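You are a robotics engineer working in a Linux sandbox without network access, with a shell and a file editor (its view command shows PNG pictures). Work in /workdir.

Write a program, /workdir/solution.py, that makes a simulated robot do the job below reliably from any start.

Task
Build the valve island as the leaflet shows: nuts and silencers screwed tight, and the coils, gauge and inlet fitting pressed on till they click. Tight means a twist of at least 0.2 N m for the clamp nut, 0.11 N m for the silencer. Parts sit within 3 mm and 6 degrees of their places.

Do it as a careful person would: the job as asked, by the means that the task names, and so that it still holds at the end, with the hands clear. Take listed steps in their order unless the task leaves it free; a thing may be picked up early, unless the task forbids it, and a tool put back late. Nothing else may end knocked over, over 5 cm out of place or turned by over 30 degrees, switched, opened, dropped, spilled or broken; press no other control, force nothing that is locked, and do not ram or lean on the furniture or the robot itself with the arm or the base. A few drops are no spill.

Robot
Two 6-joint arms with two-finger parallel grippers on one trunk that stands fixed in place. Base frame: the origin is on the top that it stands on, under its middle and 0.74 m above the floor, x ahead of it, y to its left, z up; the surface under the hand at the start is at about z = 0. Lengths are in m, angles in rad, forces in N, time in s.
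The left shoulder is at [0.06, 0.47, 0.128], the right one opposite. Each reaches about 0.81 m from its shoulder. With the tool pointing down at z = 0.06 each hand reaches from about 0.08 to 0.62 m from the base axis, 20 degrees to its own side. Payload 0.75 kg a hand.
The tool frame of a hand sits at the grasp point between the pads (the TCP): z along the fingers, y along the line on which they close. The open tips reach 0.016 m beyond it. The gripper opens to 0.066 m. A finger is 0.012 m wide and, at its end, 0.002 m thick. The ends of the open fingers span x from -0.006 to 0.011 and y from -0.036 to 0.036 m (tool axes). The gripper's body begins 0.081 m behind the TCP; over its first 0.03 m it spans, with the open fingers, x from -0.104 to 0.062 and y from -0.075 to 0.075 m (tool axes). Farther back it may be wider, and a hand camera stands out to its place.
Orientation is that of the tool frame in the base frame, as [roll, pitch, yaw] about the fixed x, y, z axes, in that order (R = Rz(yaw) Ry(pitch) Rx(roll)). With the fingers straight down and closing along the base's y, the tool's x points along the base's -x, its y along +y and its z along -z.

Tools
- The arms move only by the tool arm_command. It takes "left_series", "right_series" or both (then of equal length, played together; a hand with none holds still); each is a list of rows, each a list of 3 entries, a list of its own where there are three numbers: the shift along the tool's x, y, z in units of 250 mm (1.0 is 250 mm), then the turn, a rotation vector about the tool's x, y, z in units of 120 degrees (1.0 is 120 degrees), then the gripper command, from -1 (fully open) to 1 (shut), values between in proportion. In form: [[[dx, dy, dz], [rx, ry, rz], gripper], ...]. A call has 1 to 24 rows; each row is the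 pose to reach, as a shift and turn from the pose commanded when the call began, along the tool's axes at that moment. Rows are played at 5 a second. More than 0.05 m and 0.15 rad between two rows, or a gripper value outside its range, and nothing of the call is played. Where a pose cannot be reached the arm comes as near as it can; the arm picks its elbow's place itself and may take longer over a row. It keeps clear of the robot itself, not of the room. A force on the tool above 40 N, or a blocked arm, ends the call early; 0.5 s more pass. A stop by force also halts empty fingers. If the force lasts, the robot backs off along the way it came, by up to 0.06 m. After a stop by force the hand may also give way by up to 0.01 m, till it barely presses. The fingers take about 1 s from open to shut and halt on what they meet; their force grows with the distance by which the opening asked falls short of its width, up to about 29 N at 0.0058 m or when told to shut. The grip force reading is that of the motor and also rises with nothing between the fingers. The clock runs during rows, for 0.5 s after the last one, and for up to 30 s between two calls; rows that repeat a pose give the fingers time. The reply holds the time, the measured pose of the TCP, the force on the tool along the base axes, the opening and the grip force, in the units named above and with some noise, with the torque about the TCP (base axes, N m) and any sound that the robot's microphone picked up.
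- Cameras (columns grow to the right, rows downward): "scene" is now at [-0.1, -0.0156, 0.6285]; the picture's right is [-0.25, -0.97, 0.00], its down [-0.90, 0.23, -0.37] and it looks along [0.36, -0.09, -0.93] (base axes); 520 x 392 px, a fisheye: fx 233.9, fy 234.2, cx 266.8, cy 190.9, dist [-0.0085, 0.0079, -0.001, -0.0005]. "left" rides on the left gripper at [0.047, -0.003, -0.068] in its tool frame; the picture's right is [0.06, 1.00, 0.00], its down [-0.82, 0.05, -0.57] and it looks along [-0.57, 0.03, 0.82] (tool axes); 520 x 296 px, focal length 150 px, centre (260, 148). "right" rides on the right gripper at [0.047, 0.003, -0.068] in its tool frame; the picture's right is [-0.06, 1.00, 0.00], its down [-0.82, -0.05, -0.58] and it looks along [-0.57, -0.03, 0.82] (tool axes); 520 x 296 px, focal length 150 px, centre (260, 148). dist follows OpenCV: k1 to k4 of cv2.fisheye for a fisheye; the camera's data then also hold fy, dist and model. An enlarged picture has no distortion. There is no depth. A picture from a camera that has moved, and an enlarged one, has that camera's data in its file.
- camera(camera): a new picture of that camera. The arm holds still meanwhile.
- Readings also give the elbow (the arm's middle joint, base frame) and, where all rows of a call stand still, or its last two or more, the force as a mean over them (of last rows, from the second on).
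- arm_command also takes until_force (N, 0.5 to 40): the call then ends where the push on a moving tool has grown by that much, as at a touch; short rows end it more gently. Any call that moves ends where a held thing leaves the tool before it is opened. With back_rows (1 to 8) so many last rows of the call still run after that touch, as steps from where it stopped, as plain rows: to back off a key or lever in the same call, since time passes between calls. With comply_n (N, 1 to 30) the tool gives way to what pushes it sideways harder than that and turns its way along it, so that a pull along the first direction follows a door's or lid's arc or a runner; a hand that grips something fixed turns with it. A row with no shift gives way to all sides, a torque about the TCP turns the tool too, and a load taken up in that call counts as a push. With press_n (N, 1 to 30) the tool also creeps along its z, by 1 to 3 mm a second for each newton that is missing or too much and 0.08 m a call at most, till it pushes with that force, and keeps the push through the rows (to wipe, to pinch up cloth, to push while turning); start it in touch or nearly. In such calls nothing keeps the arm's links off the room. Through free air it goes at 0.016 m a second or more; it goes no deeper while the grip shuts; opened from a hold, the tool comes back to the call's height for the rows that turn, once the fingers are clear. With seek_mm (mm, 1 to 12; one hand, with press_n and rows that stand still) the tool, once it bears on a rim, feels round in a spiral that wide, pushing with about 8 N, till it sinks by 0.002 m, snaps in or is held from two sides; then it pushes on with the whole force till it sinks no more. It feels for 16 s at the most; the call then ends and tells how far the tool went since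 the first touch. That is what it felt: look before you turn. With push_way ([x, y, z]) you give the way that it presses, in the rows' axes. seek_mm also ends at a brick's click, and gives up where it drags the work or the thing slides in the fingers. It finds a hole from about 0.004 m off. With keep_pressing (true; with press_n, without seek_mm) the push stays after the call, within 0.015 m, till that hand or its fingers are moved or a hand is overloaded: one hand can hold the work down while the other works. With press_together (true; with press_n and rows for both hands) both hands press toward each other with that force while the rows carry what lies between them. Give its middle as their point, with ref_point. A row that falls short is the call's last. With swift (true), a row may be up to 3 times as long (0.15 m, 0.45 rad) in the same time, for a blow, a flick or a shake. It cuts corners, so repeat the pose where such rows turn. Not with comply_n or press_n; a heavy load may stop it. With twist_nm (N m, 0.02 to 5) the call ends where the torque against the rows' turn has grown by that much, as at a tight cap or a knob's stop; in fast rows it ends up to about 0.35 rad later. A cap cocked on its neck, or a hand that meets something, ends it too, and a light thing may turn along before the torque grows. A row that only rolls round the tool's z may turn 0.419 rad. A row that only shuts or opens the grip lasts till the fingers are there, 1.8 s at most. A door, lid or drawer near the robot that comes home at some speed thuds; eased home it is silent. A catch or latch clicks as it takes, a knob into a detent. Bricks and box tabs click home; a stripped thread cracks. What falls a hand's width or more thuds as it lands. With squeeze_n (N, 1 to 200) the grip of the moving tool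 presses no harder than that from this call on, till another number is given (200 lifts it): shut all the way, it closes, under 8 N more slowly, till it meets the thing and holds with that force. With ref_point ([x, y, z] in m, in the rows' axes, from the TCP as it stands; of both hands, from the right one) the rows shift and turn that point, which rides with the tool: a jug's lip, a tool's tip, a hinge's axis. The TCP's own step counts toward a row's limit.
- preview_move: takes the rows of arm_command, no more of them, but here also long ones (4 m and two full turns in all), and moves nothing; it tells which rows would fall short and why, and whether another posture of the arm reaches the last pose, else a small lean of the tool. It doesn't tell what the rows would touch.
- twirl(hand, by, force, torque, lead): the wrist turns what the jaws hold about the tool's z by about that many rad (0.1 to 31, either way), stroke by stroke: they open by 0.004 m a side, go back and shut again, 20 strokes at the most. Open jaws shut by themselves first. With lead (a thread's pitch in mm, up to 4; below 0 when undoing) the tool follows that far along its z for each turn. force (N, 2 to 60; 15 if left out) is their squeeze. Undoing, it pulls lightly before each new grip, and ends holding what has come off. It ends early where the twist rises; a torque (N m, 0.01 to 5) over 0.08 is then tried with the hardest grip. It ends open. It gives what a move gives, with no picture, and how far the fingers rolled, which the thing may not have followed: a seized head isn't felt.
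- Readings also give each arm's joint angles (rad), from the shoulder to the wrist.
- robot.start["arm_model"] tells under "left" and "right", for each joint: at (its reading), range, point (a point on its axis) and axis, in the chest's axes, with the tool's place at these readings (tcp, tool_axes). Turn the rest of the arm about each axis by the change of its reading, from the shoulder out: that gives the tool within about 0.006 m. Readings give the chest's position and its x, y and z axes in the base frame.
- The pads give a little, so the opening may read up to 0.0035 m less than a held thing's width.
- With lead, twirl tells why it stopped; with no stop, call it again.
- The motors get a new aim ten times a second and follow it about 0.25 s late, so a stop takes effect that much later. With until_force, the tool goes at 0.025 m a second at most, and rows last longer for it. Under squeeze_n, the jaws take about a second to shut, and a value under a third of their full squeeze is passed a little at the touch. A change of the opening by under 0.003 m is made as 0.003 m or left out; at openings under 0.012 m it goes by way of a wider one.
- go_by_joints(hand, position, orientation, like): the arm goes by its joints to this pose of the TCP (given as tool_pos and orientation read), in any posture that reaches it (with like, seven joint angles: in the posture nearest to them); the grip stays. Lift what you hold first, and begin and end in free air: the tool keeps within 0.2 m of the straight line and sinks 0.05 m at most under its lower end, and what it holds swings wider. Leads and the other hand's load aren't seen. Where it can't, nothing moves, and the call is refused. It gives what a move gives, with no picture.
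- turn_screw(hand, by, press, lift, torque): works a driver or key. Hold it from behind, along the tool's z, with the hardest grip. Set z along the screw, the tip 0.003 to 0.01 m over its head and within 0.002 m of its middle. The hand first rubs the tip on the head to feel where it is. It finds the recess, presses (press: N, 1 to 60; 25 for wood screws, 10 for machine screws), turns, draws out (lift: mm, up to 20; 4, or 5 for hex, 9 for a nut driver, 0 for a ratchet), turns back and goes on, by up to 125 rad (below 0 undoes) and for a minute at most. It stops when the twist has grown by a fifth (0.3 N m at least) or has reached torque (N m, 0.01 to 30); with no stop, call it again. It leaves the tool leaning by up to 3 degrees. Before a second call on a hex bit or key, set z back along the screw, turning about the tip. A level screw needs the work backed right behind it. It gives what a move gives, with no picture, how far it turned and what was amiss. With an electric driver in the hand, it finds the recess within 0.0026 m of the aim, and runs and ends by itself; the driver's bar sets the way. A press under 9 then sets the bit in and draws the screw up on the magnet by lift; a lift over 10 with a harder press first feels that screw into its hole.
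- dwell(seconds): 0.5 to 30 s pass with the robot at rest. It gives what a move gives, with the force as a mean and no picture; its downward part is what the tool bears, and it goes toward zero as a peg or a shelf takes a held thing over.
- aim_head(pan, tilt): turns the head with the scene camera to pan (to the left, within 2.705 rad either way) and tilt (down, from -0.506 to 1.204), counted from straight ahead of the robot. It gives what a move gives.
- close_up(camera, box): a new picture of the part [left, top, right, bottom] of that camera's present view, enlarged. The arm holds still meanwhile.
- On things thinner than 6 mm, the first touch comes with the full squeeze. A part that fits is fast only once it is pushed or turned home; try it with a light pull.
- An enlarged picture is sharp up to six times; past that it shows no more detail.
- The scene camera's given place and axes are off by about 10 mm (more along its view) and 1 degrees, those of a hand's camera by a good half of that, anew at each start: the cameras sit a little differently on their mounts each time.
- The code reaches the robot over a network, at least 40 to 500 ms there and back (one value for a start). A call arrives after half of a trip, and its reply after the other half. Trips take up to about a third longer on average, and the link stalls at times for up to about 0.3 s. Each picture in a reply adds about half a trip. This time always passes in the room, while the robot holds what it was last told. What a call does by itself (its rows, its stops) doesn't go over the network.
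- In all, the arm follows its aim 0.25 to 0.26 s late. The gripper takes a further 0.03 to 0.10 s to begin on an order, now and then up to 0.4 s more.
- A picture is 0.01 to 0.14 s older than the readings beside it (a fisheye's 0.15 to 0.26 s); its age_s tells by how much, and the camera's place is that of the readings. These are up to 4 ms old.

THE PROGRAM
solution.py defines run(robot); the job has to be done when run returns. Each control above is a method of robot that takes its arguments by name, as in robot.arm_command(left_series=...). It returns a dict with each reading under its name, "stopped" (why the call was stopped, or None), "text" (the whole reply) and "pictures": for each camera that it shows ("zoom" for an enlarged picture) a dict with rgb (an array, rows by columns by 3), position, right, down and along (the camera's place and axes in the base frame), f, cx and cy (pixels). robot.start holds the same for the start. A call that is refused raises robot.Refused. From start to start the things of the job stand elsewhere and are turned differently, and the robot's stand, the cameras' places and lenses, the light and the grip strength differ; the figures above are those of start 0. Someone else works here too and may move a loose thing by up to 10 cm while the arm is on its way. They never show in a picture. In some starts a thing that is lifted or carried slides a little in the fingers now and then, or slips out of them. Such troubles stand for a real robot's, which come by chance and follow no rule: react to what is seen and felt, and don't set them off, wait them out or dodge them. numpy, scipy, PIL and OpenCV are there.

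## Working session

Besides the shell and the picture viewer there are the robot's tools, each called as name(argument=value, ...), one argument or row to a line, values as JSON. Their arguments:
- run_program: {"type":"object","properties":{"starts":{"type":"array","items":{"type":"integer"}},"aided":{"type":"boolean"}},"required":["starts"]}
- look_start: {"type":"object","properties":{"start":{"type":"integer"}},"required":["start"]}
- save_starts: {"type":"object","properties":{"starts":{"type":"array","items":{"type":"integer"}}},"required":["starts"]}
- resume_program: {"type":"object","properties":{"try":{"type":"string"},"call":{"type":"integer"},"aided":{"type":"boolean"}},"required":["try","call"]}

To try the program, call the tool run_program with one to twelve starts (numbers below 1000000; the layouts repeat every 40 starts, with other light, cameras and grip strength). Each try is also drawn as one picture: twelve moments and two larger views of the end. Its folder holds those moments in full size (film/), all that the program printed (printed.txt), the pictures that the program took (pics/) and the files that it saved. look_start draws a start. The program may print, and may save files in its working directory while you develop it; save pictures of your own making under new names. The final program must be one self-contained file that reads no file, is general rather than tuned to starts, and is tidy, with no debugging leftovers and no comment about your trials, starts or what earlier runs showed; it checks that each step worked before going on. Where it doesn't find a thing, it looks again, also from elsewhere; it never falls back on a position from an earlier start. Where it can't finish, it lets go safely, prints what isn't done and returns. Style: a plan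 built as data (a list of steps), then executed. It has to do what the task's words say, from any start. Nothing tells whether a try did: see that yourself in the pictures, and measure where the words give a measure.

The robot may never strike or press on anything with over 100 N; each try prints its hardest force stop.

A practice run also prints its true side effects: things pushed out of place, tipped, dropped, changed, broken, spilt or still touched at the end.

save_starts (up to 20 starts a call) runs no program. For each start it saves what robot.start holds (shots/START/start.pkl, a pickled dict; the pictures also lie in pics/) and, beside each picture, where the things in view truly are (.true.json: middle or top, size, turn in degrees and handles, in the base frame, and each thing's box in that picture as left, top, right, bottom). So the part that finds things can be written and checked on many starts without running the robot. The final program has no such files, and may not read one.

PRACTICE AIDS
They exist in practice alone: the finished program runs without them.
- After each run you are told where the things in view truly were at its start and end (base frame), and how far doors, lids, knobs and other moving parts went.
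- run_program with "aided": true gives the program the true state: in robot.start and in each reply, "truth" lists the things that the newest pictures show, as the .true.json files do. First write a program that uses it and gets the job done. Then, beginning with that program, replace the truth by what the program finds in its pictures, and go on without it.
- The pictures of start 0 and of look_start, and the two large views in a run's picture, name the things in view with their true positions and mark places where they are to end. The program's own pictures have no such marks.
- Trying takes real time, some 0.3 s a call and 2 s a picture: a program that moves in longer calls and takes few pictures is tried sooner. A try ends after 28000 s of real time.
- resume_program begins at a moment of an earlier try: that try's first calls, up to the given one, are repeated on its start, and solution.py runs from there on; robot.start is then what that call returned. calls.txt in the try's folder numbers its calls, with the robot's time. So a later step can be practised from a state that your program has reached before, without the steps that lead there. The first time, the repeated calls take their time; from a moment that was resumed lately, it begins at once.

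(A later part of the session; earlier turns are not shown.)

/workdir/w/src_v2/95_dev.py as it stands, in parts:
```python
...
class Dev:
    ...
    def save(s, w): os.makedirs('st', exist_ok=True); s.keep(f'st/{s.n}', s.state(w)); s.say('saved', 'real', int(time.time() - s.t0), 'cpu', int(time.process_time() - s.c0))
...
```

View /workdir/w/c.png

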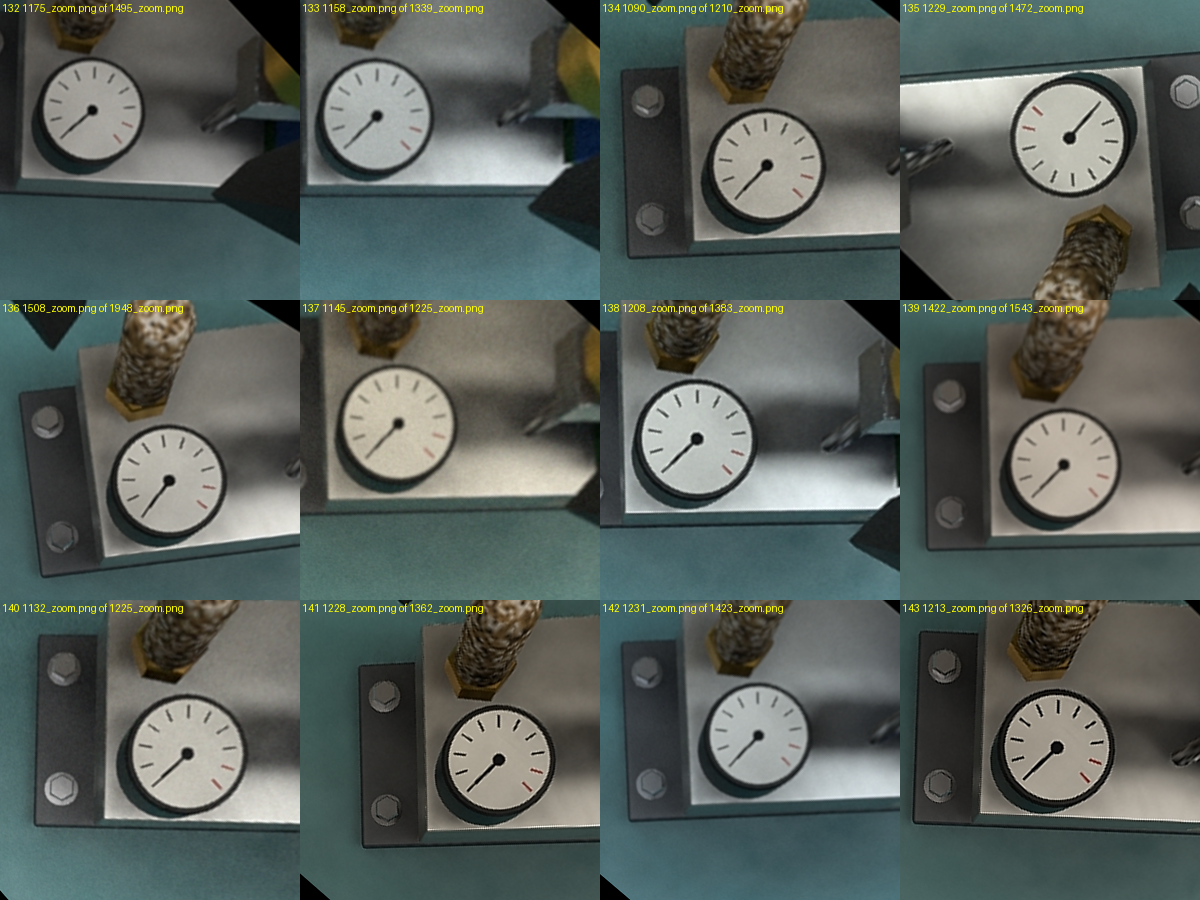

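run_program(
  starts=[144,145,146,147,148,149,150,151,152,153,154,155],
  aided=false,
)

```text
start 144: the program ran to its end; ended at 2258 s after 2047 calls; force stops 0; side effects: none; picture: runs/051_start144/film.png
truly, at the start (base frame, m): clamp bar middle [0.452, 0.038, 0.005], turned -91.0 degrees; seal plate middle [0.28, 0.337, 0.017], turned -90.0 degrees; blue valve middle [0.501, 0.316, 0.028], turned -94.0 degrees; seal plate middle [0.28, 0.289, 0.017], turned -90.0 degrees; red valve middle [0.536, 0.193, 0.028], turned 140.0 degrees; seal plate middle [0.28, 0.241, 0.017], turned -90.0 degrees; blue valve middle [0.1, -0.025, 0.028], turned -131.0 degrees; seal plate middle [0.28, 0.193, 0.017], turned -90.0 degrees; silver valve middle [0.413, 0.371, 0.028], turned -169.0 degrees; solenoid coil middle [0.306, -0.521, 0.013], turned -123.0 degrees; solenoid coil middle [0.237, -0.182, 0.013], turned 109.0 degrees; solenoid coil middle [0.159, -0.131, 0.013], turned 30.0 degrees; solenoid coil middle [0.408, -0.282, 0.013], turned 173.0 degrees; clamp nut middle [0.252, -0.104, 0.008], turned -163.0 degrees; clamp nut middle [0.401, 0.074, 0.008], turned -169.0 degrees; silencer middle [0.378, -0.181, 0.009], turned -14.0 degrees
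truly, at the end (base frame, m): clamp bar middle [0.286, -0.051, 0.075], turned -90.0 degrees; seal plate middle [0.3, 0.01, 0.035], turned -90.0 degrees; blue valve middle [0.3, 0.01, 0.065], turned -91.0 degrees; red valve middle [0.3, -0.03, 0.065], turned -90.0 degrees; blue valve middle [0.3, -0.07, 0.065], turned -90.0 degrees; seal plate middle [0.3, -0.11, 0.035], turned 90.0 degrees; silver valve middle [0.3, -0.11, 0.065], turned -90.0 degrees; solenoid coil middle [0.315, -0.11, 0.083], turned -91.0 degrees; solenoid coil middle [0.315, -0.03, 0.083], turned -180.0 degrees; solenoid coil middle [0.315, 0.01, 0.083], turned -2.0 degrees; solenoid coil middle [0.315, -0.07, 0.083], turned -91.0 degrees; clamp nut middle [0.286, -0.142, 0.087], turned -32.0 degrees; clamp nut middle [0.286, 0.042, 0.087], turned -56.0 degrees; silencer middle [0.318, 0.088, 0.048], turned 66.0 degrees; silencer middle [0.318, -0.188, 0.048], turned -106.0 degrees; inlet fitting middle [0.281, -0.188, 0.037], turned -26.0 degrees
blue valve: the left arm was stopped: stopped in row 7 (left hand): the held thing left the tool; the commanded pose is now the measured one
the blue valve is not where it was
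silver valve: the silver valve is not where it was
clamp nut: the right arm was stopped: stopped in row 7 (right hand): the held thing left the tool; the commanded pose is now the measured one
the clamp nut is not where it was
clamp nut: the right arm was stopped: stopped in row 7 (right hand): the held thing left the tool; the commanded pose is now the measured one
the clamp nut is not where it was
coil: the right arm was stopped: stopped in row 11 (right hand): the held thing left the tool; the commanded pose is now the measured one
the coil is not where it was
coil: no hand could take the coil where it lay
coil: no hand can bring the coil to its place
coil: no hand could take the coil where it lay
coil: the right arm was stopped: stopped in row 6 (right hand): the held thing left the tool; the commanded pose is now the measured one
the coil is not where it was
the valve island is built

start 145: the program ran to its end; ended at 2059 s after 1842 calls; force stops 0; side effects: none; picture: runs/051_start145/film.png
truly, at the start (base frame, m): clamp bar middle [0.175, -0.017, 0.005], turned 86.0 degrees; seal plate middle [0.28, 0.287, 0.017], turned -90.0 degrees; blue valve middle [0.539, 0.232, 0.028], turned -42.0 degrees; seal plate middle [0.28, 0.239, 0.017], turned -90.0 degrees; red valve middle [0.365, -0.116, 0.028], turned 143.0 degrees; seal plate middle [0.28, 0.191, 0.017], turned -90.0 degrees; blue valve middle [0.312, 0.394, 0.028], turned -70.0 degrees; seal plate middle [0.28, 0.143, 0.017], turned -90.0 degrees; silver valve middle [0.443, 0.254, 0.028], turned -145.0 degrees; solenoid coil middle [0.444, -0.181, 0.013], turned -89.0 degrees; solenoid coil middle [0.472, -0.095, 0.013], turned 2.0 degrees; solenoid coil middle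 [0.552, -0.472, 0.013], turned -56.0 degrees; solenoid coil middle [0.396, -0.313, 0.013], turned -123.0 degrees; clamp nut middle [0.39, 0.004, 0.008], turned -23.0 degrees; clamp nut middle [0.417, 0.107, 0.008], turned -9.0 degrees; silencer middle [0.449, -0.417, 0.009], turned 10.0 degrees
truly, at the end (base frame, m): clamp bar middle [0.287, -0.1, 0.075], turned 90.0 degrees; blue valve middle [0.3, -0.12, 0.065], turned -90.0 degrees; seal plate middle [0.3, -0.08, 0.035], turned 90.0 degrees; red valve middle [0.3, -0.08, 0.065], turned -90.0 degrees; seal plate middle [0.3, -0.12, 0.035], turned 90.0 degrees; blue valve middle [0.3, -0.04, 0.065], turned -90.0 degrees; seal plate middle [0.3, -0.16, 0.035], turned 90.0 degrees; silver valve middle [0.3, -0.16, 0.065], turned -89.0 degrees; solenoid coil middle [0.315, -0.08, 0.083], turned -90.0 degrees; solenoid coil middle [0.315, -0.04, 0.083], turned 0.0 degrees; solenoid coil middle [0.315, -0.16, 0.083], turned 0.0 degrees; solenoid coil middle [0.315, -0.12, 0.083], turned -91.0 degrees; clamp nut middle [0.286, -0.192, 0.087], turned -58.0 degrees; clamp nut middle [0.286, -0.008, 0.087], turned 100.0 degrees; silencer middle [0.318, -0.238, 0.048], turned -115.0 degrees; silencer middle [0.318, 0.038, 0.048], turned -176.0 degrees
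the valve island is built

start 146: the program ran to its end; ended at 2060 s after 1405 calls; force stops 0; side effects: none; picture: runs/051_start146/film.png
truly, at the start (base frame, m): clamp bar middle [0.367, -0.119, 0.005], turned -99.0 degrees; seal plate middle [0.28, 0.287, 0.017], turned -90.0 degrees; blue valve middle [0.449, -0.018, 0.028], turned -159.0 degrees; seal plate middle [0.28, 0.239, 0.017], turned -90.0 degrees; red valve middle [0.416, 0.07, 0.028], turned 157.0 degrees; seal plate middle [0.28, 0.191, 0.017], turned -90.0 degrees; blue valve middle [0.185, -0.092, 0.028], turned 71.0 degrees; seal plate middle [0.28, 0.143, 0.017], turned -90.0 degrees; silver valve middle [0.432, 0.151, 0.028], turned 153.0 degrees; solenoid coil middle [0.483, -0.097, 0.013], turned -158.0 degrees; solenoid coil middle [0.327, -0.556, 0.013], turned -58.0 degrees; solenoid coil middle [0.372, -0.389, 0.013], turned 2.0 degrees; solenoid coil middle [0.463, -0.367, 0.013], turned -31.0 degrees; clamp nut middle [0.499, -0.288, 0.008], turned 24.0 degrees; clamp nut middle [0.322, -0.291, 0.008], turned -22.0 degrees; silencer middle [0.346, -0.408, 0.009], turned 15.0 degrees
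truly, at the end (base frame, m): clamp bar middle [0.286, -0.099, 0.075], turned -90.0 degrees; seal plate middle [0.3, -0.04, 0.035], turned -90.0 degrees; blue valve middle [0.3, -0.04, 0.065], turned -90.0 degrees; seal plate middle [0.3, -0.079, 0.035], turned 90.0 degrees; red valve middle [0.3, -0.08, 0.065], turned -90.0 degrees; blue valve middle [0.3, -0.12, 0.065], turned -89.0 degrees; seal plate middle [0.3, -0.159, 0.035], turned 90.0 degrees; silver valve middle [0.3, -0.16, 0.065], turned -90.0 degrees; solenoid coil middle [0.315, -0.04, 0.083], turned -90.0 degrees; solenoid coil middle [0.315, -0.16, 0.083], turned 89.0 degrees; solenoid coil middle [0.315, -0.12, 0.083], turned 90.0 degrees; solenoid coil middle [0.315, -0.08, 0.083], turned 0.0 degrees; clamp nut middle [0.286, -0.008, 0.087], turned -157.0 degrees; clamp nut middle [0.286, -0.192, 0.087], turned -95.0 degrees; silencer middle [0.318, -0.238, 0.048], turned -173.0 degrees; silencer middle [0.318, 0.038, 0.048], turned 48.0 degrees
clamp bar: no hand could take the clamp bar where it lay
inlet fitting: no hand could take the inlet fitting where it lay
the valve island is built

start 147: the program ran to its end; ended at 1984 s after 1727 calls; force stops 0; side effects: none; picture: runs/051_start147/film.png
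truly, at the start (base frame, m): clamp bar middle [0.49, -0.203, 0.005], turned -108.0 degrees; seal plate middle [0.28, 0.287, 0.017], turned -90.0 degrees; blue valve middle [0.122, 0.114, 0.028], turned 43.0 degrees; seal plate middle [0.28, 0.239, 0.017], turned -90.0 degrees; red valve middle [0.384, -0.22, 0.028], turned 154.0 degrees; seal plate middle [0.28, 0.191, 0.017], turned -90.0 degrees; blue valve middle [0.363, 0.261, 0.028], turned 91.0 degrees; seal plate middle [0.28, 0.143, 0.017], turned -90.0 degrees; silver valve middle [0.408, 0.338, 0.028], turned -149.0 degrees; solenoid coil middle [0.433, -0.355, 0.013], turned 7.0 degrees; solenoid coil middle [0.174, -0.522, 0.013], turned -163.0 degrees; solenoid coil middle [0.233, -0.041, 0.013], turned 71.0 degrees; solenoid coil middle [0.414, -0.45, 0.013], turned -116.0 degrees; clamp nut middle [0.561, 0.106, 0.008], turned -135.0 degrees; clamp nut middle [0.182, -0.055, 0.008], turned 79.0 degrees; silencer middle [0.423, -0.056, 0.009], turned -85.0 degrees
truly, at the end (base frame, m): clamp bar middle [0.287, -0.1, 0.075], turned -90.0 degrees; seal plate middle [0.3, -0.04, 0.035], turned -90.0 degrees; blue valve middle [0.3, -0.12, 0.065], turned -90.0 degrees; seal plate middle [0.3, -0.08, 0.035], turned 90.0 degrees; red valve middle [0.3, -0.08, 0.065], turned -90.0 degrees; seal plate middle [0.3, -0.12, 0.035], turned 90.0 degrees; blue valve middle [0.3, -0.04, 0.065], turned -90.0 degrees; seal plate middle [0.3, -0.159, 0.035], turned -90.0 degrees; silver valve middle [0.3, -0.16, 0.065], turned -90.0 degrees; solenoid coil middle [0.315, -0.08, 0.083], turned 89.0 degrees; solenoid coil middle [0.315, -0.16, 0.083], turned -90.0 degrees; solenoid coil middle [0.315, -0.04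, 0.083], turned 0.0 degrees; solenoid coil middle [0.315, -0.12, 0.083], turned 0.0 degrees; clamp nut middle [0.286, -0.008, 0.087], turned -125.0 degrees; clamp nut middle [0.286, -0.192, 0.087], turned -8.0 degrees; silencer middle [0.318, 0.038, 0.048], turned -68.0 degrees
seal plate: the left arm was stopped: stopped in row 22 (left hand): the held thing left the tool; the commanded pose is now the measured one
the seal plate is not where it was
coil: no hand could take the coil where it lay
the valve island is built

start 148: the program ran to its end; ended at 2296 s after 1783 calls; force stops 0; side effects: none; picture: runs/051_start148/film.png
truly, at the start (base frame, m): clamp bar middle [0.438, 0.007, 0.005], turned -18.0 degrees; seal plate middle [0.28, 0.387, 0.017], turned -90.0 degrees; blue valve middle [0.508, 0.294, 0.028], turned -7.0 degrees; seal plate middle [0.28, 0.339, 0.017], turned -90.0 degrees; red valve middle [0.367, 0.215, 0.028], turned -169.0 degrees; seal plate middle [0.28, 0.291, 0.017], turned -90.0 degrees; blue valve middle [0.388, 0.346, 0.028], turned -13.0 degrees; seal plate middle [0.28, 0.243, 0.017], turned -90.0 degrees; silver valve middle [0.41, 0.446, 0.028], turned -119.0 degrees; solenoid coil middle [0.226, -0.429, 0.013], turned 38.0 degrees; solenoid coil middle [0.228, -0.122, 0.013], turned -23.0 degrees; solenoid coil middle [0.463, -0.389, 0.013], turned 81.0 degrees; solenoid coil middle [0.517, -0.212, 0.013], turned 176.0 degrees; clamp nut middle [0.361, -0.08, 0.008], turned -160.0 degrees; clamp nut middle [0.457, -0.121, 0.008], turned -159.0 degrees; silencer middle [0.459, -0.186, 0.009], turned 91.0 degrees
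truly, at the end (base frame, m): clamp bar middle [0.286, -0.001, 0.075], turned -90.0 degrees; seal plate middle [0.3, 0.06, 0.035], turned -90.0 degrees; blue valve middle [0.3, -0.02, 0.065], turned -90.0 degrees; red valve middle [0.3, 0.02, 0.065], turned -90.0 degrees; blue valve middle [0.3, 0.06, 0.065], turned -90.0 degrees; seal plate middle [0.301, -0.059, 0.035], turned 90.0 degrees; silver valve middle [0.3, -0.059, 0.065], turned -90.0 degrees; solenoid coil middle [0.315, -0.059, 0.083], turned 90.0 degrees; solenoid coil middle [0.315, 0.06, 0.083], turned 0.0 degrees; solenoid coil middle [0.315, -0.02, 0.083], turned 179.0 degrees; solenoid coil middle [0.315, 0.02, 0.083], turned 179.0 degrees; clamp nut middle [0.286, 0.092, 0.087], turned -27.0 degrees; clamp nut middle [0.286, -0.092, 0.087], turned 175.0 degrees; silencer middle [0.318, 0.138, 0.048], turned -71.0 degrees; silencer middle [0.318, -0.138, 0.048], turned -156.0 degrees; inlet fitting middle [0.281, -0.138, 0.037], turned 151.0 degrees
clamp bar: the left arm was stopped: stopped in row 6 (left hand): the held thing left the tool; the commanded pose is now the measured one
the left arm cannot reach there
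the clamp bar is not where it was
clamp nut: the right arm was stopped: stopped in row 6 (right hand): the held thing left the tool; the commanded pose is now the measured one
the clamp nut is not where it was
gauge: no hand could take the gauge where it lay
inlet fitting: the inlet fitting does not sit at its place
inlet fitting: the inlet fitting does not sit at its place
the valve island is built

start 149: the program ran to its end; ended at 1835 s after 1256 calls; force stops 0; side effects: none; picture: runs/051_start149/film.png
truly, at the start (base frame, m): clamp bar middle [0.372, 0.003, 0.005], turned -113.0 degrees; seal plate middle [0.23, 0.337, 0.017], turned -90.0 degrees; blue valve middle [0.317, 0.158, 0.028], turned 19.0 degrees; seal plate middle [0.23, 0.289, 0.017], turned -90.0 degrees; red valve middle [0.32, 0.311, 0.028], turned 57.0 degrees; seal plate middle [0.23, 0.241, 0.017], turned -90.0 degrees; blue valve middle [0.101, 0.057, 0.028], turned -149.0 degrees; seal plate middle [0.23, 0.193, 0.017], turned -90.0 degrees; silver valve middle [0.315, 0.407, 0.028], turned -123.0 degrees; solenoid coil middle [0.146, -0.089, 0.013], turned 158.0 degrees; solenoid coil middle [0.374, -0.416, 0.013], turned 178.0 degrees; solenoid coil middle [0.289, -0.311, 0.013], turned 5.0 degrees; solenoid coil middle [0.202, -0.553, 0.013], turned -32.0 degrees; clamp nut middle [0.384, -0.165, 0.008], turned -10.0 degrees; clamp nut middle [0.199, 0.012, 0.008], turned -155.0 degrees; silencer middle [0.442, -0.279, 0.009], turned -2.0 degrees
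truly, at the end (base frame, m): clamp bar middle [0.237, -0.05, 0.075], turned -90.0 degrees; seal plate middle [0.25, 0.01, 0.035], turned -90.0 degrees; blue valve middle [0.25, 0.01, 0.065], turned -90.0 degrees; red valve middle [0.25, -0.03, 0.065], turned -89.0 degrees; blue valve middle [0.25, -0.07, 0.065], turned -90.0 degrees; seal plate middle [0.25, -0.11, 0.035], turned 90.0 degrees; silver valve middle [0.25, -0.11, 0.065], turned -90.0 degrees; solenoid coil middle [0.265, 0.01, 0.083], turned -91.0 degrees; solenoid coil middle [0.265, -0.07, 0.083], turned -91.0 degrees; solenoid coil middle [0.265, -0.03, 0.083], turned 89.0 degrees; solenoid coil middle [0.265, -0.11, 0.083], turned 90.0 degrees; clamp nut middle [0.236, -0.142, 0.087], turned -46.0 degrees; clamp nut middle [0.236, 0.042, 0.087], turned 49.0 degrees; silencer middle [0.268, 0.088, 0.048], turned 65.0 degrees; silencer middle [0.268, -0.188, 0.048], turned -99.0 degrees; inlet fitting middle [0.231, -0.188, 0.037], turned 150.0 degrees
clamp nut: the clamp nut has slipped out of the fingers
inlet fitting: the inlet fitting does not go down to its seat
the valve island is built

start 150: the program ran to its end; ended at 1820 s after 1441 calls; force stops 0; side effects: none; picture: runs/051_start150/film.png
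truly, at the start (base frame, m): clamp bar middle [0.227, 0.045, 0.005], turned 90.0 degrees; seal plate middle [0.28, 0.287, 0.017], turned -90.0 degrees; blue valve middle [0.398, 0.343, 0.028], turned 107.0 degrees; seal plate middle [0.28, 0.239, 0.017], turned -90.0 degrees; red valve middle [0.466, 0.256, 0.028], turned -43.0 degrees; seal plate middle [0.28, 0.191, 0.017], turned -90.0 degrees; blue valve middle [0.477, 0.096, 0.028], turned 66.0 degrees; seal plate middle [0.28, 0.143, 0.017], turned -90.0 degrees; silver valve middle [0.438, 0.15, 0.028], turned 87.0 degrees; solenoid coil middle [0.245, -0.105, 0.013], turned 45.0 degrees; solenoid coil middle [0.423, -0.136, 0.013], turned -105.0 degrees; solenoid coil middle [0.409, -0.219, 0.013], turned -178.0 degrees; solenoid coil middle [0.487, -0.418, 0.013], turned -9.0 degrees; clamp nut middle [0.394, 0.218, 0.008], turned 57.0 degrees; clamp nut middle [0.43, 0.028, 0.008], turned -179.0 degrees; silencer middle [0.365, -0.162, 0.009], turned 87.0 degrees
truly, at the end (base frame, m): clamp bar middle [0.286, -0.1, 0.075], turned 90.0 degrees; blue valve middle [0.3, -0.04, 0.065], turned -90.0 degrees; red valve middle [0.3, -0.08, 0.065], turned -90.0 degrees; seal plate middle [0.3, -0.12, 0.035], turned -90.0 degrees; blue valve middle [0.3, -0.12, 0.065], turned -90.0 degrees; seal plate middle [0.3, -0.16, 0.035], turned -90.0 degrees; silver valve middle [0.3, -0.16, 0.065], turned -90.0 degrees; solenoid coil middle [0.315, -0.04, 0.083], turned 0.0 degrees; solenoid coil middle [0.315, -0.08, 0.083], turned -90.0 degrees; solenoid coil middle [0.315, -0.12, 0.083], turned -90.0 degrees; solenoid coil middle [0.315, -0.16, 0.083], turned 90.0 degrees; clamp nut middle [0.286, -0.008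, 0.087], turned 107.0 degrees; clamp nut middle [0.286, -0.192, 0.087], turned 84.0 degrees; silencer middle [0.318, 0.038, 0.048], turned 51.0 degrees; silencer middle [0.318, -0.238, 0.048], turned -157.0 degrees; inlet fitting middle [0.281, -0.238, 0.037], turned 147.0 degrees
the valve island is built

start 151: the program ran to its end; ended at 1814 s after 1565 calls; force stops 0; side effects: none; picture: runs/051_start151/film.png
truly, at the start (base frame, m): clamp bar middle [0.312, 0.15, 0.005], turned 92.0 degrees; seal plate middle [0.23, 0.437, 0.017], turned -90.0 degrees; blue valve middle [0.29, 0.482, 0.028], turned -171.0 degrees; seal plate middle [0.23, 0.389, 0.017], turned -90.0 degrees; red valve middle [0.133, 0.088, 0.028], turned 47.0 degrees; seal plate middle [0.23, 0.341, 0.017], turned -90.0 degrees; blue valve middle [0.198, 0.146, 0.028], turned 177.0 degrees; seal plate middle [0.23, 0.293, 0.017], turned -90.0 degrees; silver valve middle [0.191, 0.234, 0.028], turned 175.0 degrees; solenoid coil middle [0.465, -0.183, 0.013], turned 34.0 degrees; solenoid coil middle [0.307, -0.024, 0.013], turned 105.0 degrees; solenoid coil middle [0.114, -0.066, 0.013], turned 30.0 degrees; solenoid coil middle [0.313, -0.071, 0.013], turned 89.0 degrees; clamp nut middle [0.379, 0.313, 0.008], turned -93.0 degrees; clamp nut middle [0.457, -0.013, 0.008], turned -54.0 degrees; silencer middle [0.395, -0.376, 0.009], turned -142.0 degrees
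truly, at the end (base frame, m): clamp bar middle [0.237, 0.049, 0.075], turned 90.0 degrees; seal plate middle [0.25, 0.11, 0.035], turned -91.0 degrees; blue valve middle [0.25, 0.11, 0.065], turned -90.0 degrees; red valve middle [0.25, 0.07, 0.065], turned -90.0 degrees; blue valve middle [0.25, 0.03, 0.065], turned -90.0 degrees; seal plate middle [0.25, -0.01, 0.035], turned -90.0 degrees; silver valve middle [0.25, -0.01, 0.065], turned -90.0 degrees; solenoid coil middle [0.265, -0.011, 0.083], turned 90.0 degrees; solenoid coil middle [0.265, 0.11, 0.083], turned -90.0 degrees; solenoid coil middle [0.265, 0.07, 0.083], turned 0.0 degrees; solenoid coil middle [0.265, 0.03, 0.083], turned -1.0 degrees; clamp nut middle [0.236, 0.142, 0.087], turned -55.0 degrees; clamp nut middle [0.236, -0.042, 0.087], turned -103.0 degrees; silencer middle [0.268, 0.188, 0.048], turned 122.0 degrees; silencer middle [0.268, -0.088, 0.048], turned 142.0 degrees; inlet fitting middle [0.231, -0.088, 0.037], turned 30.0 degrees
clamp bar: no hand could take the clamp bar where it lay
clamp nut: the thread of the clamp nut has not caught
clamp nut: the thread of the clamp nut has not caught
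the valve island is built

start 152: the program ran to its end; ended at 2460 s after 2604 calls; force stops 0; side effects: none; picture: runs/051_start152/film.png
truly, at the start (base frame, m): clamp bar middle [0.186, -0.082, 0.005], turned -75.0 degrees; seal plate middle [0.28, 0.237, 0.017], turned -90.0 degrees; blue valve middle [0.203, 0.081, 0.028], turned 72.0 degrees; seal plate middle [0.28, 0.189, 0.017], turned -90.0 degrees; red valve middle [0.441, 0.249, 0.028], turned 21.0 degrees; seal plate middle [0.28, 0.141, 0.017], turned -90.0 degrees; blue valve middle [0.447, 0.028, 0.028], turned 122.0 degrees; seal plate middle [0.28, 0.093, 0.017], turned -90.0 degrees; silver valve middle [0.126, 0.152, 0.028], turned -40.0 degrees; solenoid coil middle [0.379, -0.382, 0.013], turned -97.0 degrees; solenoid coil middle [0.184, -0.578, 0.013], turned -116.0 degrees; solenoid coil middle [0.211, -0.517, 0.013], turned 148.0 degrees; solenoid coil middle [0.519, -0.476, 0.013], turned -138.0 degrees; clamp nut middle [0.528, -0.146, 0.008], turned 52.0 degrees; clamp nut middle [0.434, -0.495, 0.008], turned 46.0 degrees; silencer middle [0.172, -0.165, 0.009], turned 169.0 degrees
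truly, at the end (base frame, m): clamp bar middle [0.286, -0.15, 0.075], turned -90.0 degrees; seal plate middle [0.3, -0.09, 0.035], turned -90.0 degrees; blue valve middle [0.3, -0.09, 0.065], turned -90.0 degrees; red valve middle [0.3, -0.13, 0.065], turned -90.0 degrees; seal plate middle [0.3, -0.17, 0.035], turned 90.0 degrees; blue valve middle [0.3, -0.17, 0.065], turned -90.0 degrees; seal plate middle [0.3, -0.21, 0.035], turned 90.0 degrees; silver valve middle [0.3, -0.21, 0.065], turned -90.0 degrees; solenoid coil middle [0.315, -0.09, 0.083], turned -1.0 degrees; solenoid coil middle [0.315, -0.21, 0.083], turned -91.0 degrees; solenoid coil middle [0.315, -0.17, 0.083], turned -90.0 degrees; solenoid coil middle [0.315, -0.13, 0.083], turned 89.0 degrees; clamp nut middle [0.286, -0.058, 0.087], turned 62.0 degrees; clamp nut middle [0.286, -0.242, 0.087], turned 1.0 degrees; silencer middle [0.318, -0.012, 0.048], turned -41.0 degrees; silencer middle [0.318, -0.288, 0.048], turned -100.0 degrees
silencer: the silencer is not where it was
blue valve: the fingers did not get down beside the blue valve
clamp nut: the clamp nut does not go in
the valve island is built

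start 153: the program ran to its end; ended at 2047 s after 1175 calls; force stops 0; side effects: none; picture: runs/051_start153/film.png
truly, at the start (base frame, m): clamp bar middle [0.313, 0.059, 0.005], turned -94.0 degrees; seal plate middle [0.23, 0.387, 0.017], turned -90.0 degrees; blue valve middle [0.389, 0.017, 0.028], turned 115.0 degrees; seal plate middle [0.23, 0.341, 0.017], turned -92.0 degrees; red valve middle [0.13, 0.043, 0.028], turned -89.0 degrees; seal plate middle [0.23, 0.291, 0.017], turned -90.0 degrees; blue valve middle [0.398, 0.347, 0.028], turned 175.0 degrees; seal plate middle [0.23, 0.243, 0.017], turned -90.0 degrees; silver valve middle [0.469, 0.166, 0.028], turned -20.0 degrees; solenoid coil middle [0.384, -0.227, 0.013], turned -147.0 degrees; solenoid coil middle [0.312, -0.115, 0.013], turned -128.0 degrees; solenoid coil middle [0.169, -0.35, 0.013], turned -123.0 degrees; solenoid coil middle [0.339, -0.299, 0.013], turned 71.0 degrees; clamp nut middle [0.199, 0.118, 0.008], turned 67.0 degrees; clamp nut middle [0.392, -0.07, 0.008], turned -131.0 degrees; silencer middle [0.3, -0.478, 0.009], turned 112.0 degrees
truly, at the end (base frame, m): clamp bar middle [0.237, 0.0, 0.075], turned -90.0 degrees; seal plate middle [0.25, 0.06, 0.035], turned -90.0 degrees; blue valve middle [0.25, -0.02, 0.065], turned -90.0 degrees; red valve middle [0.25, 0.02, 0.065], turned -89.0 degrees; blue valve middle [0.25, 0.06, 0.065], turned -91.0 degrees; seal plate middle [0.25, -0.06, 0.035], turned -90.0 degrees; silver valve middle [0.25, -0.06, 0.065], turned -89.0 degrees; solenoid coil middle [0.265, 0.02, 0.083], turned -89.0 degrees; solenoid coil middle [0.265, 0.06, 0.083], turned 1.0 degrees; solenoid coil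 middle [0.265, -0.06, 0.083], turned -90.0 degrees; solenoid coil middle [0.265, -0.02, 0.083], turned 90.0 degrees; clamp nut middle [0.236, 0.092, 0.087], turned 127.0 degrees; clamp nut middle [0.236, -0.092, 0.087], turned 167.0 degrees; silencer middle [0.268, -0.138, 0.048], turned -116.0 degrees; silencer middle [0.268, 0.138, 0.048], turned -67.0 degrees; inlet fitting middle [0.231, -0.138, 0.037], turned -30.0 degrees
the valve island is built

start 154: the program ran to its end; ended at 1678 s after 1440 calls; force stops 0; side effects: none; picture: runs/051_start154/film.png
truly, at the start (base frame, m): clamp bar middle [0.329, 0.014, 0.005], turned -72.0 degrees; seal plate middle [0.23, 0.487, 0.017], turned -90.0 degrees; blue valve middle [0.336, 0.456, 0.028], turned 156.0 degrees; seal plate middle [0.23, 0.439, 0.017], turned -90.0 degrees; red valve middle [0.184, 0.271, 0.028], turned 159.0 degrees; seal plate middle [0.23, 0.391, 0.017], turned -90.0 degrees; blue valve middle [0.258, 0.573, 0.028], turned 84.0 degrees; seal plate middle [0.23, 0.343, 0.017], turned -90.0 degrees; silver valve middle [0.154, 0.343, 0.028], turned 114.0 degrees; solenoid coil middle [0.345, 0.279, 0.013], turned -78.0 degrees; solenoid coil middle [0.142, 0.085, 0.013], turned 39.0 degrees; solenoid coil middle [0.463, -0.071, 0.013], turned -11.0 degrees; solenoid coil middle [0.073, -0.055, 0.013], turned -105.0 degrees; clamp nut middle [0.387, 0.16, 0.008], turned -83.0 degrees; clamp nut middle [0.193, 0.088, 0.008], turned 150.0 degrees; silencer middle [0.396, -0.326, 0.009], turned -171.0 degrees
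truly, at the end (base frame, m): clamp bar middle [0.236, 0.099, 0.075], turned -90.0 degrees; seal plate middle [0.25, 0.16, 0.035], turned -90.0 degrees; blue valve middle [0.25, 0.08, 0.065], turned -90.0 degrees; red valve middle [0.25, 0.12, 0.065], turned -90.0 degrees; blue valve middle [0.25, 0.16, 0.065], turned -90.0 degrees; seal plate middle [0.25, 0.04, 0.035], turned -90.0 degrees; silver valve middle [0.25, 0.04, 0.065], turned -90.0 degrees; solenoid coil middle [0.265, 0.16, 0.083], turned 179.0 degrees; solenoid coil middle [0.265, 0.12, 0.083], turned 2.0 degrees; solenoid coil middle [0.265, 0.04, 0.083], turned -90.0 degrees; solenoid coil middle [0.265, 0.08, 0.083], turned -179.0 degrees; clamp nut middle [0.236, 0.192, 0.087], turned 21.0 degrees; clamp nut middle [0.236, 0.008, 0.087], turned -160.0 degrees; silencer middle [0.268, -0.038, 0.048], turned -175.0 degrees; silencer middle [0.268, 0.238, 0.048], turned 169.0 degrees; inlet fitting middle [0.231, -0.038, 0.037], turned -28.0 degrees
the valve island is built

start 155: the program ran to its end; ended at 2225 s after 1697 calls; force stops 0; side effects: none; picture: runs/051_start155/film.png
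truly, at the start (base frame, m): clamp bar middle [0.38, 0.091, 0.005], turned 174.0 degrees; seal plate middle [0.23, 0.287, 0.017], turned -90.0 degrees; blue valve middle [0.392, 0.031, 0.028], turned -80.0 degrees; seal plate middle [0.23, 0.239, 0.017], turned -90.0 degrees; red valve middle [0.336, 0.224, 0.028], turned -30.0 degrees; seal plate middle [0.23, 0.191, 0.017], turned -90.0 degrees; blue valve middle [0.071, 0.346, 0.028], turned -108.0 degrees; seal plate middle [0.23, 0.143, 0.017], turned -90.0 degrees; silver valve middle [0.043, 0.199, 0.028], turned -12.0 degrees; solenoid coil middle [0.4, -0.141, 0.013], turned 153.0 degrees; solenoid coil middle [0.413, -0.223, 0.013], turned 7.0 degrees; solenoid coil middle [0.305, -0.215, 0.013], turned 160.0 degrees; solenoid coil middle [0.184, -0.196, 0.013], turned 94.0 degrees; clamp nut middle [0.155, 0.028, 0.008], turned -15.0 degrees; clamp nut middle [0.117, -0.151, 0.008], turned -71.0 degrees; silencer middle [0.344, -0.089, 0.009], turned -46.0 degrees
truly, at the end (base frame, m): clamp bar middle [0.236, -0.101, 0.075], turned 90.0 degrees; seal plate middle [0.25, -0.04, 0.035], turned -90.0 degrees; blue valve middle [0.25, -0.04, 0.065], turned -90.0 degrees; red valve middle [0.25, -0.08, 0.065], turned -91.0 degrees; blue valve middle [0.25, -0.12, 0.065], turned -90.0 degrees; seal plate middle [0.25, -0.16, 0.035], turned -90.0 degrees; silver valve middle [0.25, -0.16, 0.065], turned -90.0 degrees; solenoid coil middle [0.265, -0.04, 0.083], turned 179.0 degrees; solenoid coil middle [0.265, -0.16, 0.083], turned 1.0 degrees; solenoid coil middle [0.265, -0.12, 0.083], turned 180.0 degrees; solenoid coil middle [0.265, -0.08, 0.083], turned 180.0 degrees; clamp nut middle [0.236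, -0.008, 0.087], turned 109.0 degrees; clamp nut middle [0.236, -0.192, 0.087], turned -131.0 degrees; silencer middle [0.268, 0.038, 0.048], turned 52.0 degrees; silencer middle [0.268, -0.238, 0.048], turned -136.0 degrees; inlet fitting middle [0.231, -0.238, 0.037], turned 148.0 degrees
silencer: the fingers did not close on the silencer
silencer: the silencer is not where it was
blue valve: no hand can bring the blue valve to its place
blue valve: no hand could take the blue valve where it lay
clamp bar: the clamp bar does not sit at its place
the valve island is built
```

```bash
cd /workdir; python3 w/gauges.py 051 "{144:(.281,.088),145:(.281,.038),146:(.281,.038),147:(.281,.038),148:(.281,.138),149:(.231,.088),150:(.281,.038),151:(.231,.188),152:(.281,-.012),153:(.231,.138),154:(.231,.238),155:(.231,.038)}"; cp w/c.png w/c1.png; python3 - <<'E'
import glob
from PIL import Image, ImageDraw
W=Image.new('RGB',(1200,900+342*2)); W.paste(Image.open('/workdir/w/c1.png'),(0,0))
for k,s in enumerate((145,146,147,152)):
    r=glob.glob(f'/workdir/runs/051_start{s}')[0]
    f=sorted(glob.glob(r+'/pics/*_zoom.png'),key=lambda f:int(f.split('/')[-1].split('_')[0]))[-1]
    im=Image.open(f).convert('RGB').resize((600,342)); ImageDraw.Draw(im).text((2,2),str(s),fill=(255,255,0)); W.paste(im,(k%2*600,900+k//2*342))
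W.save('/workdir/w/c.png')
E
```

```text
(no output)
```

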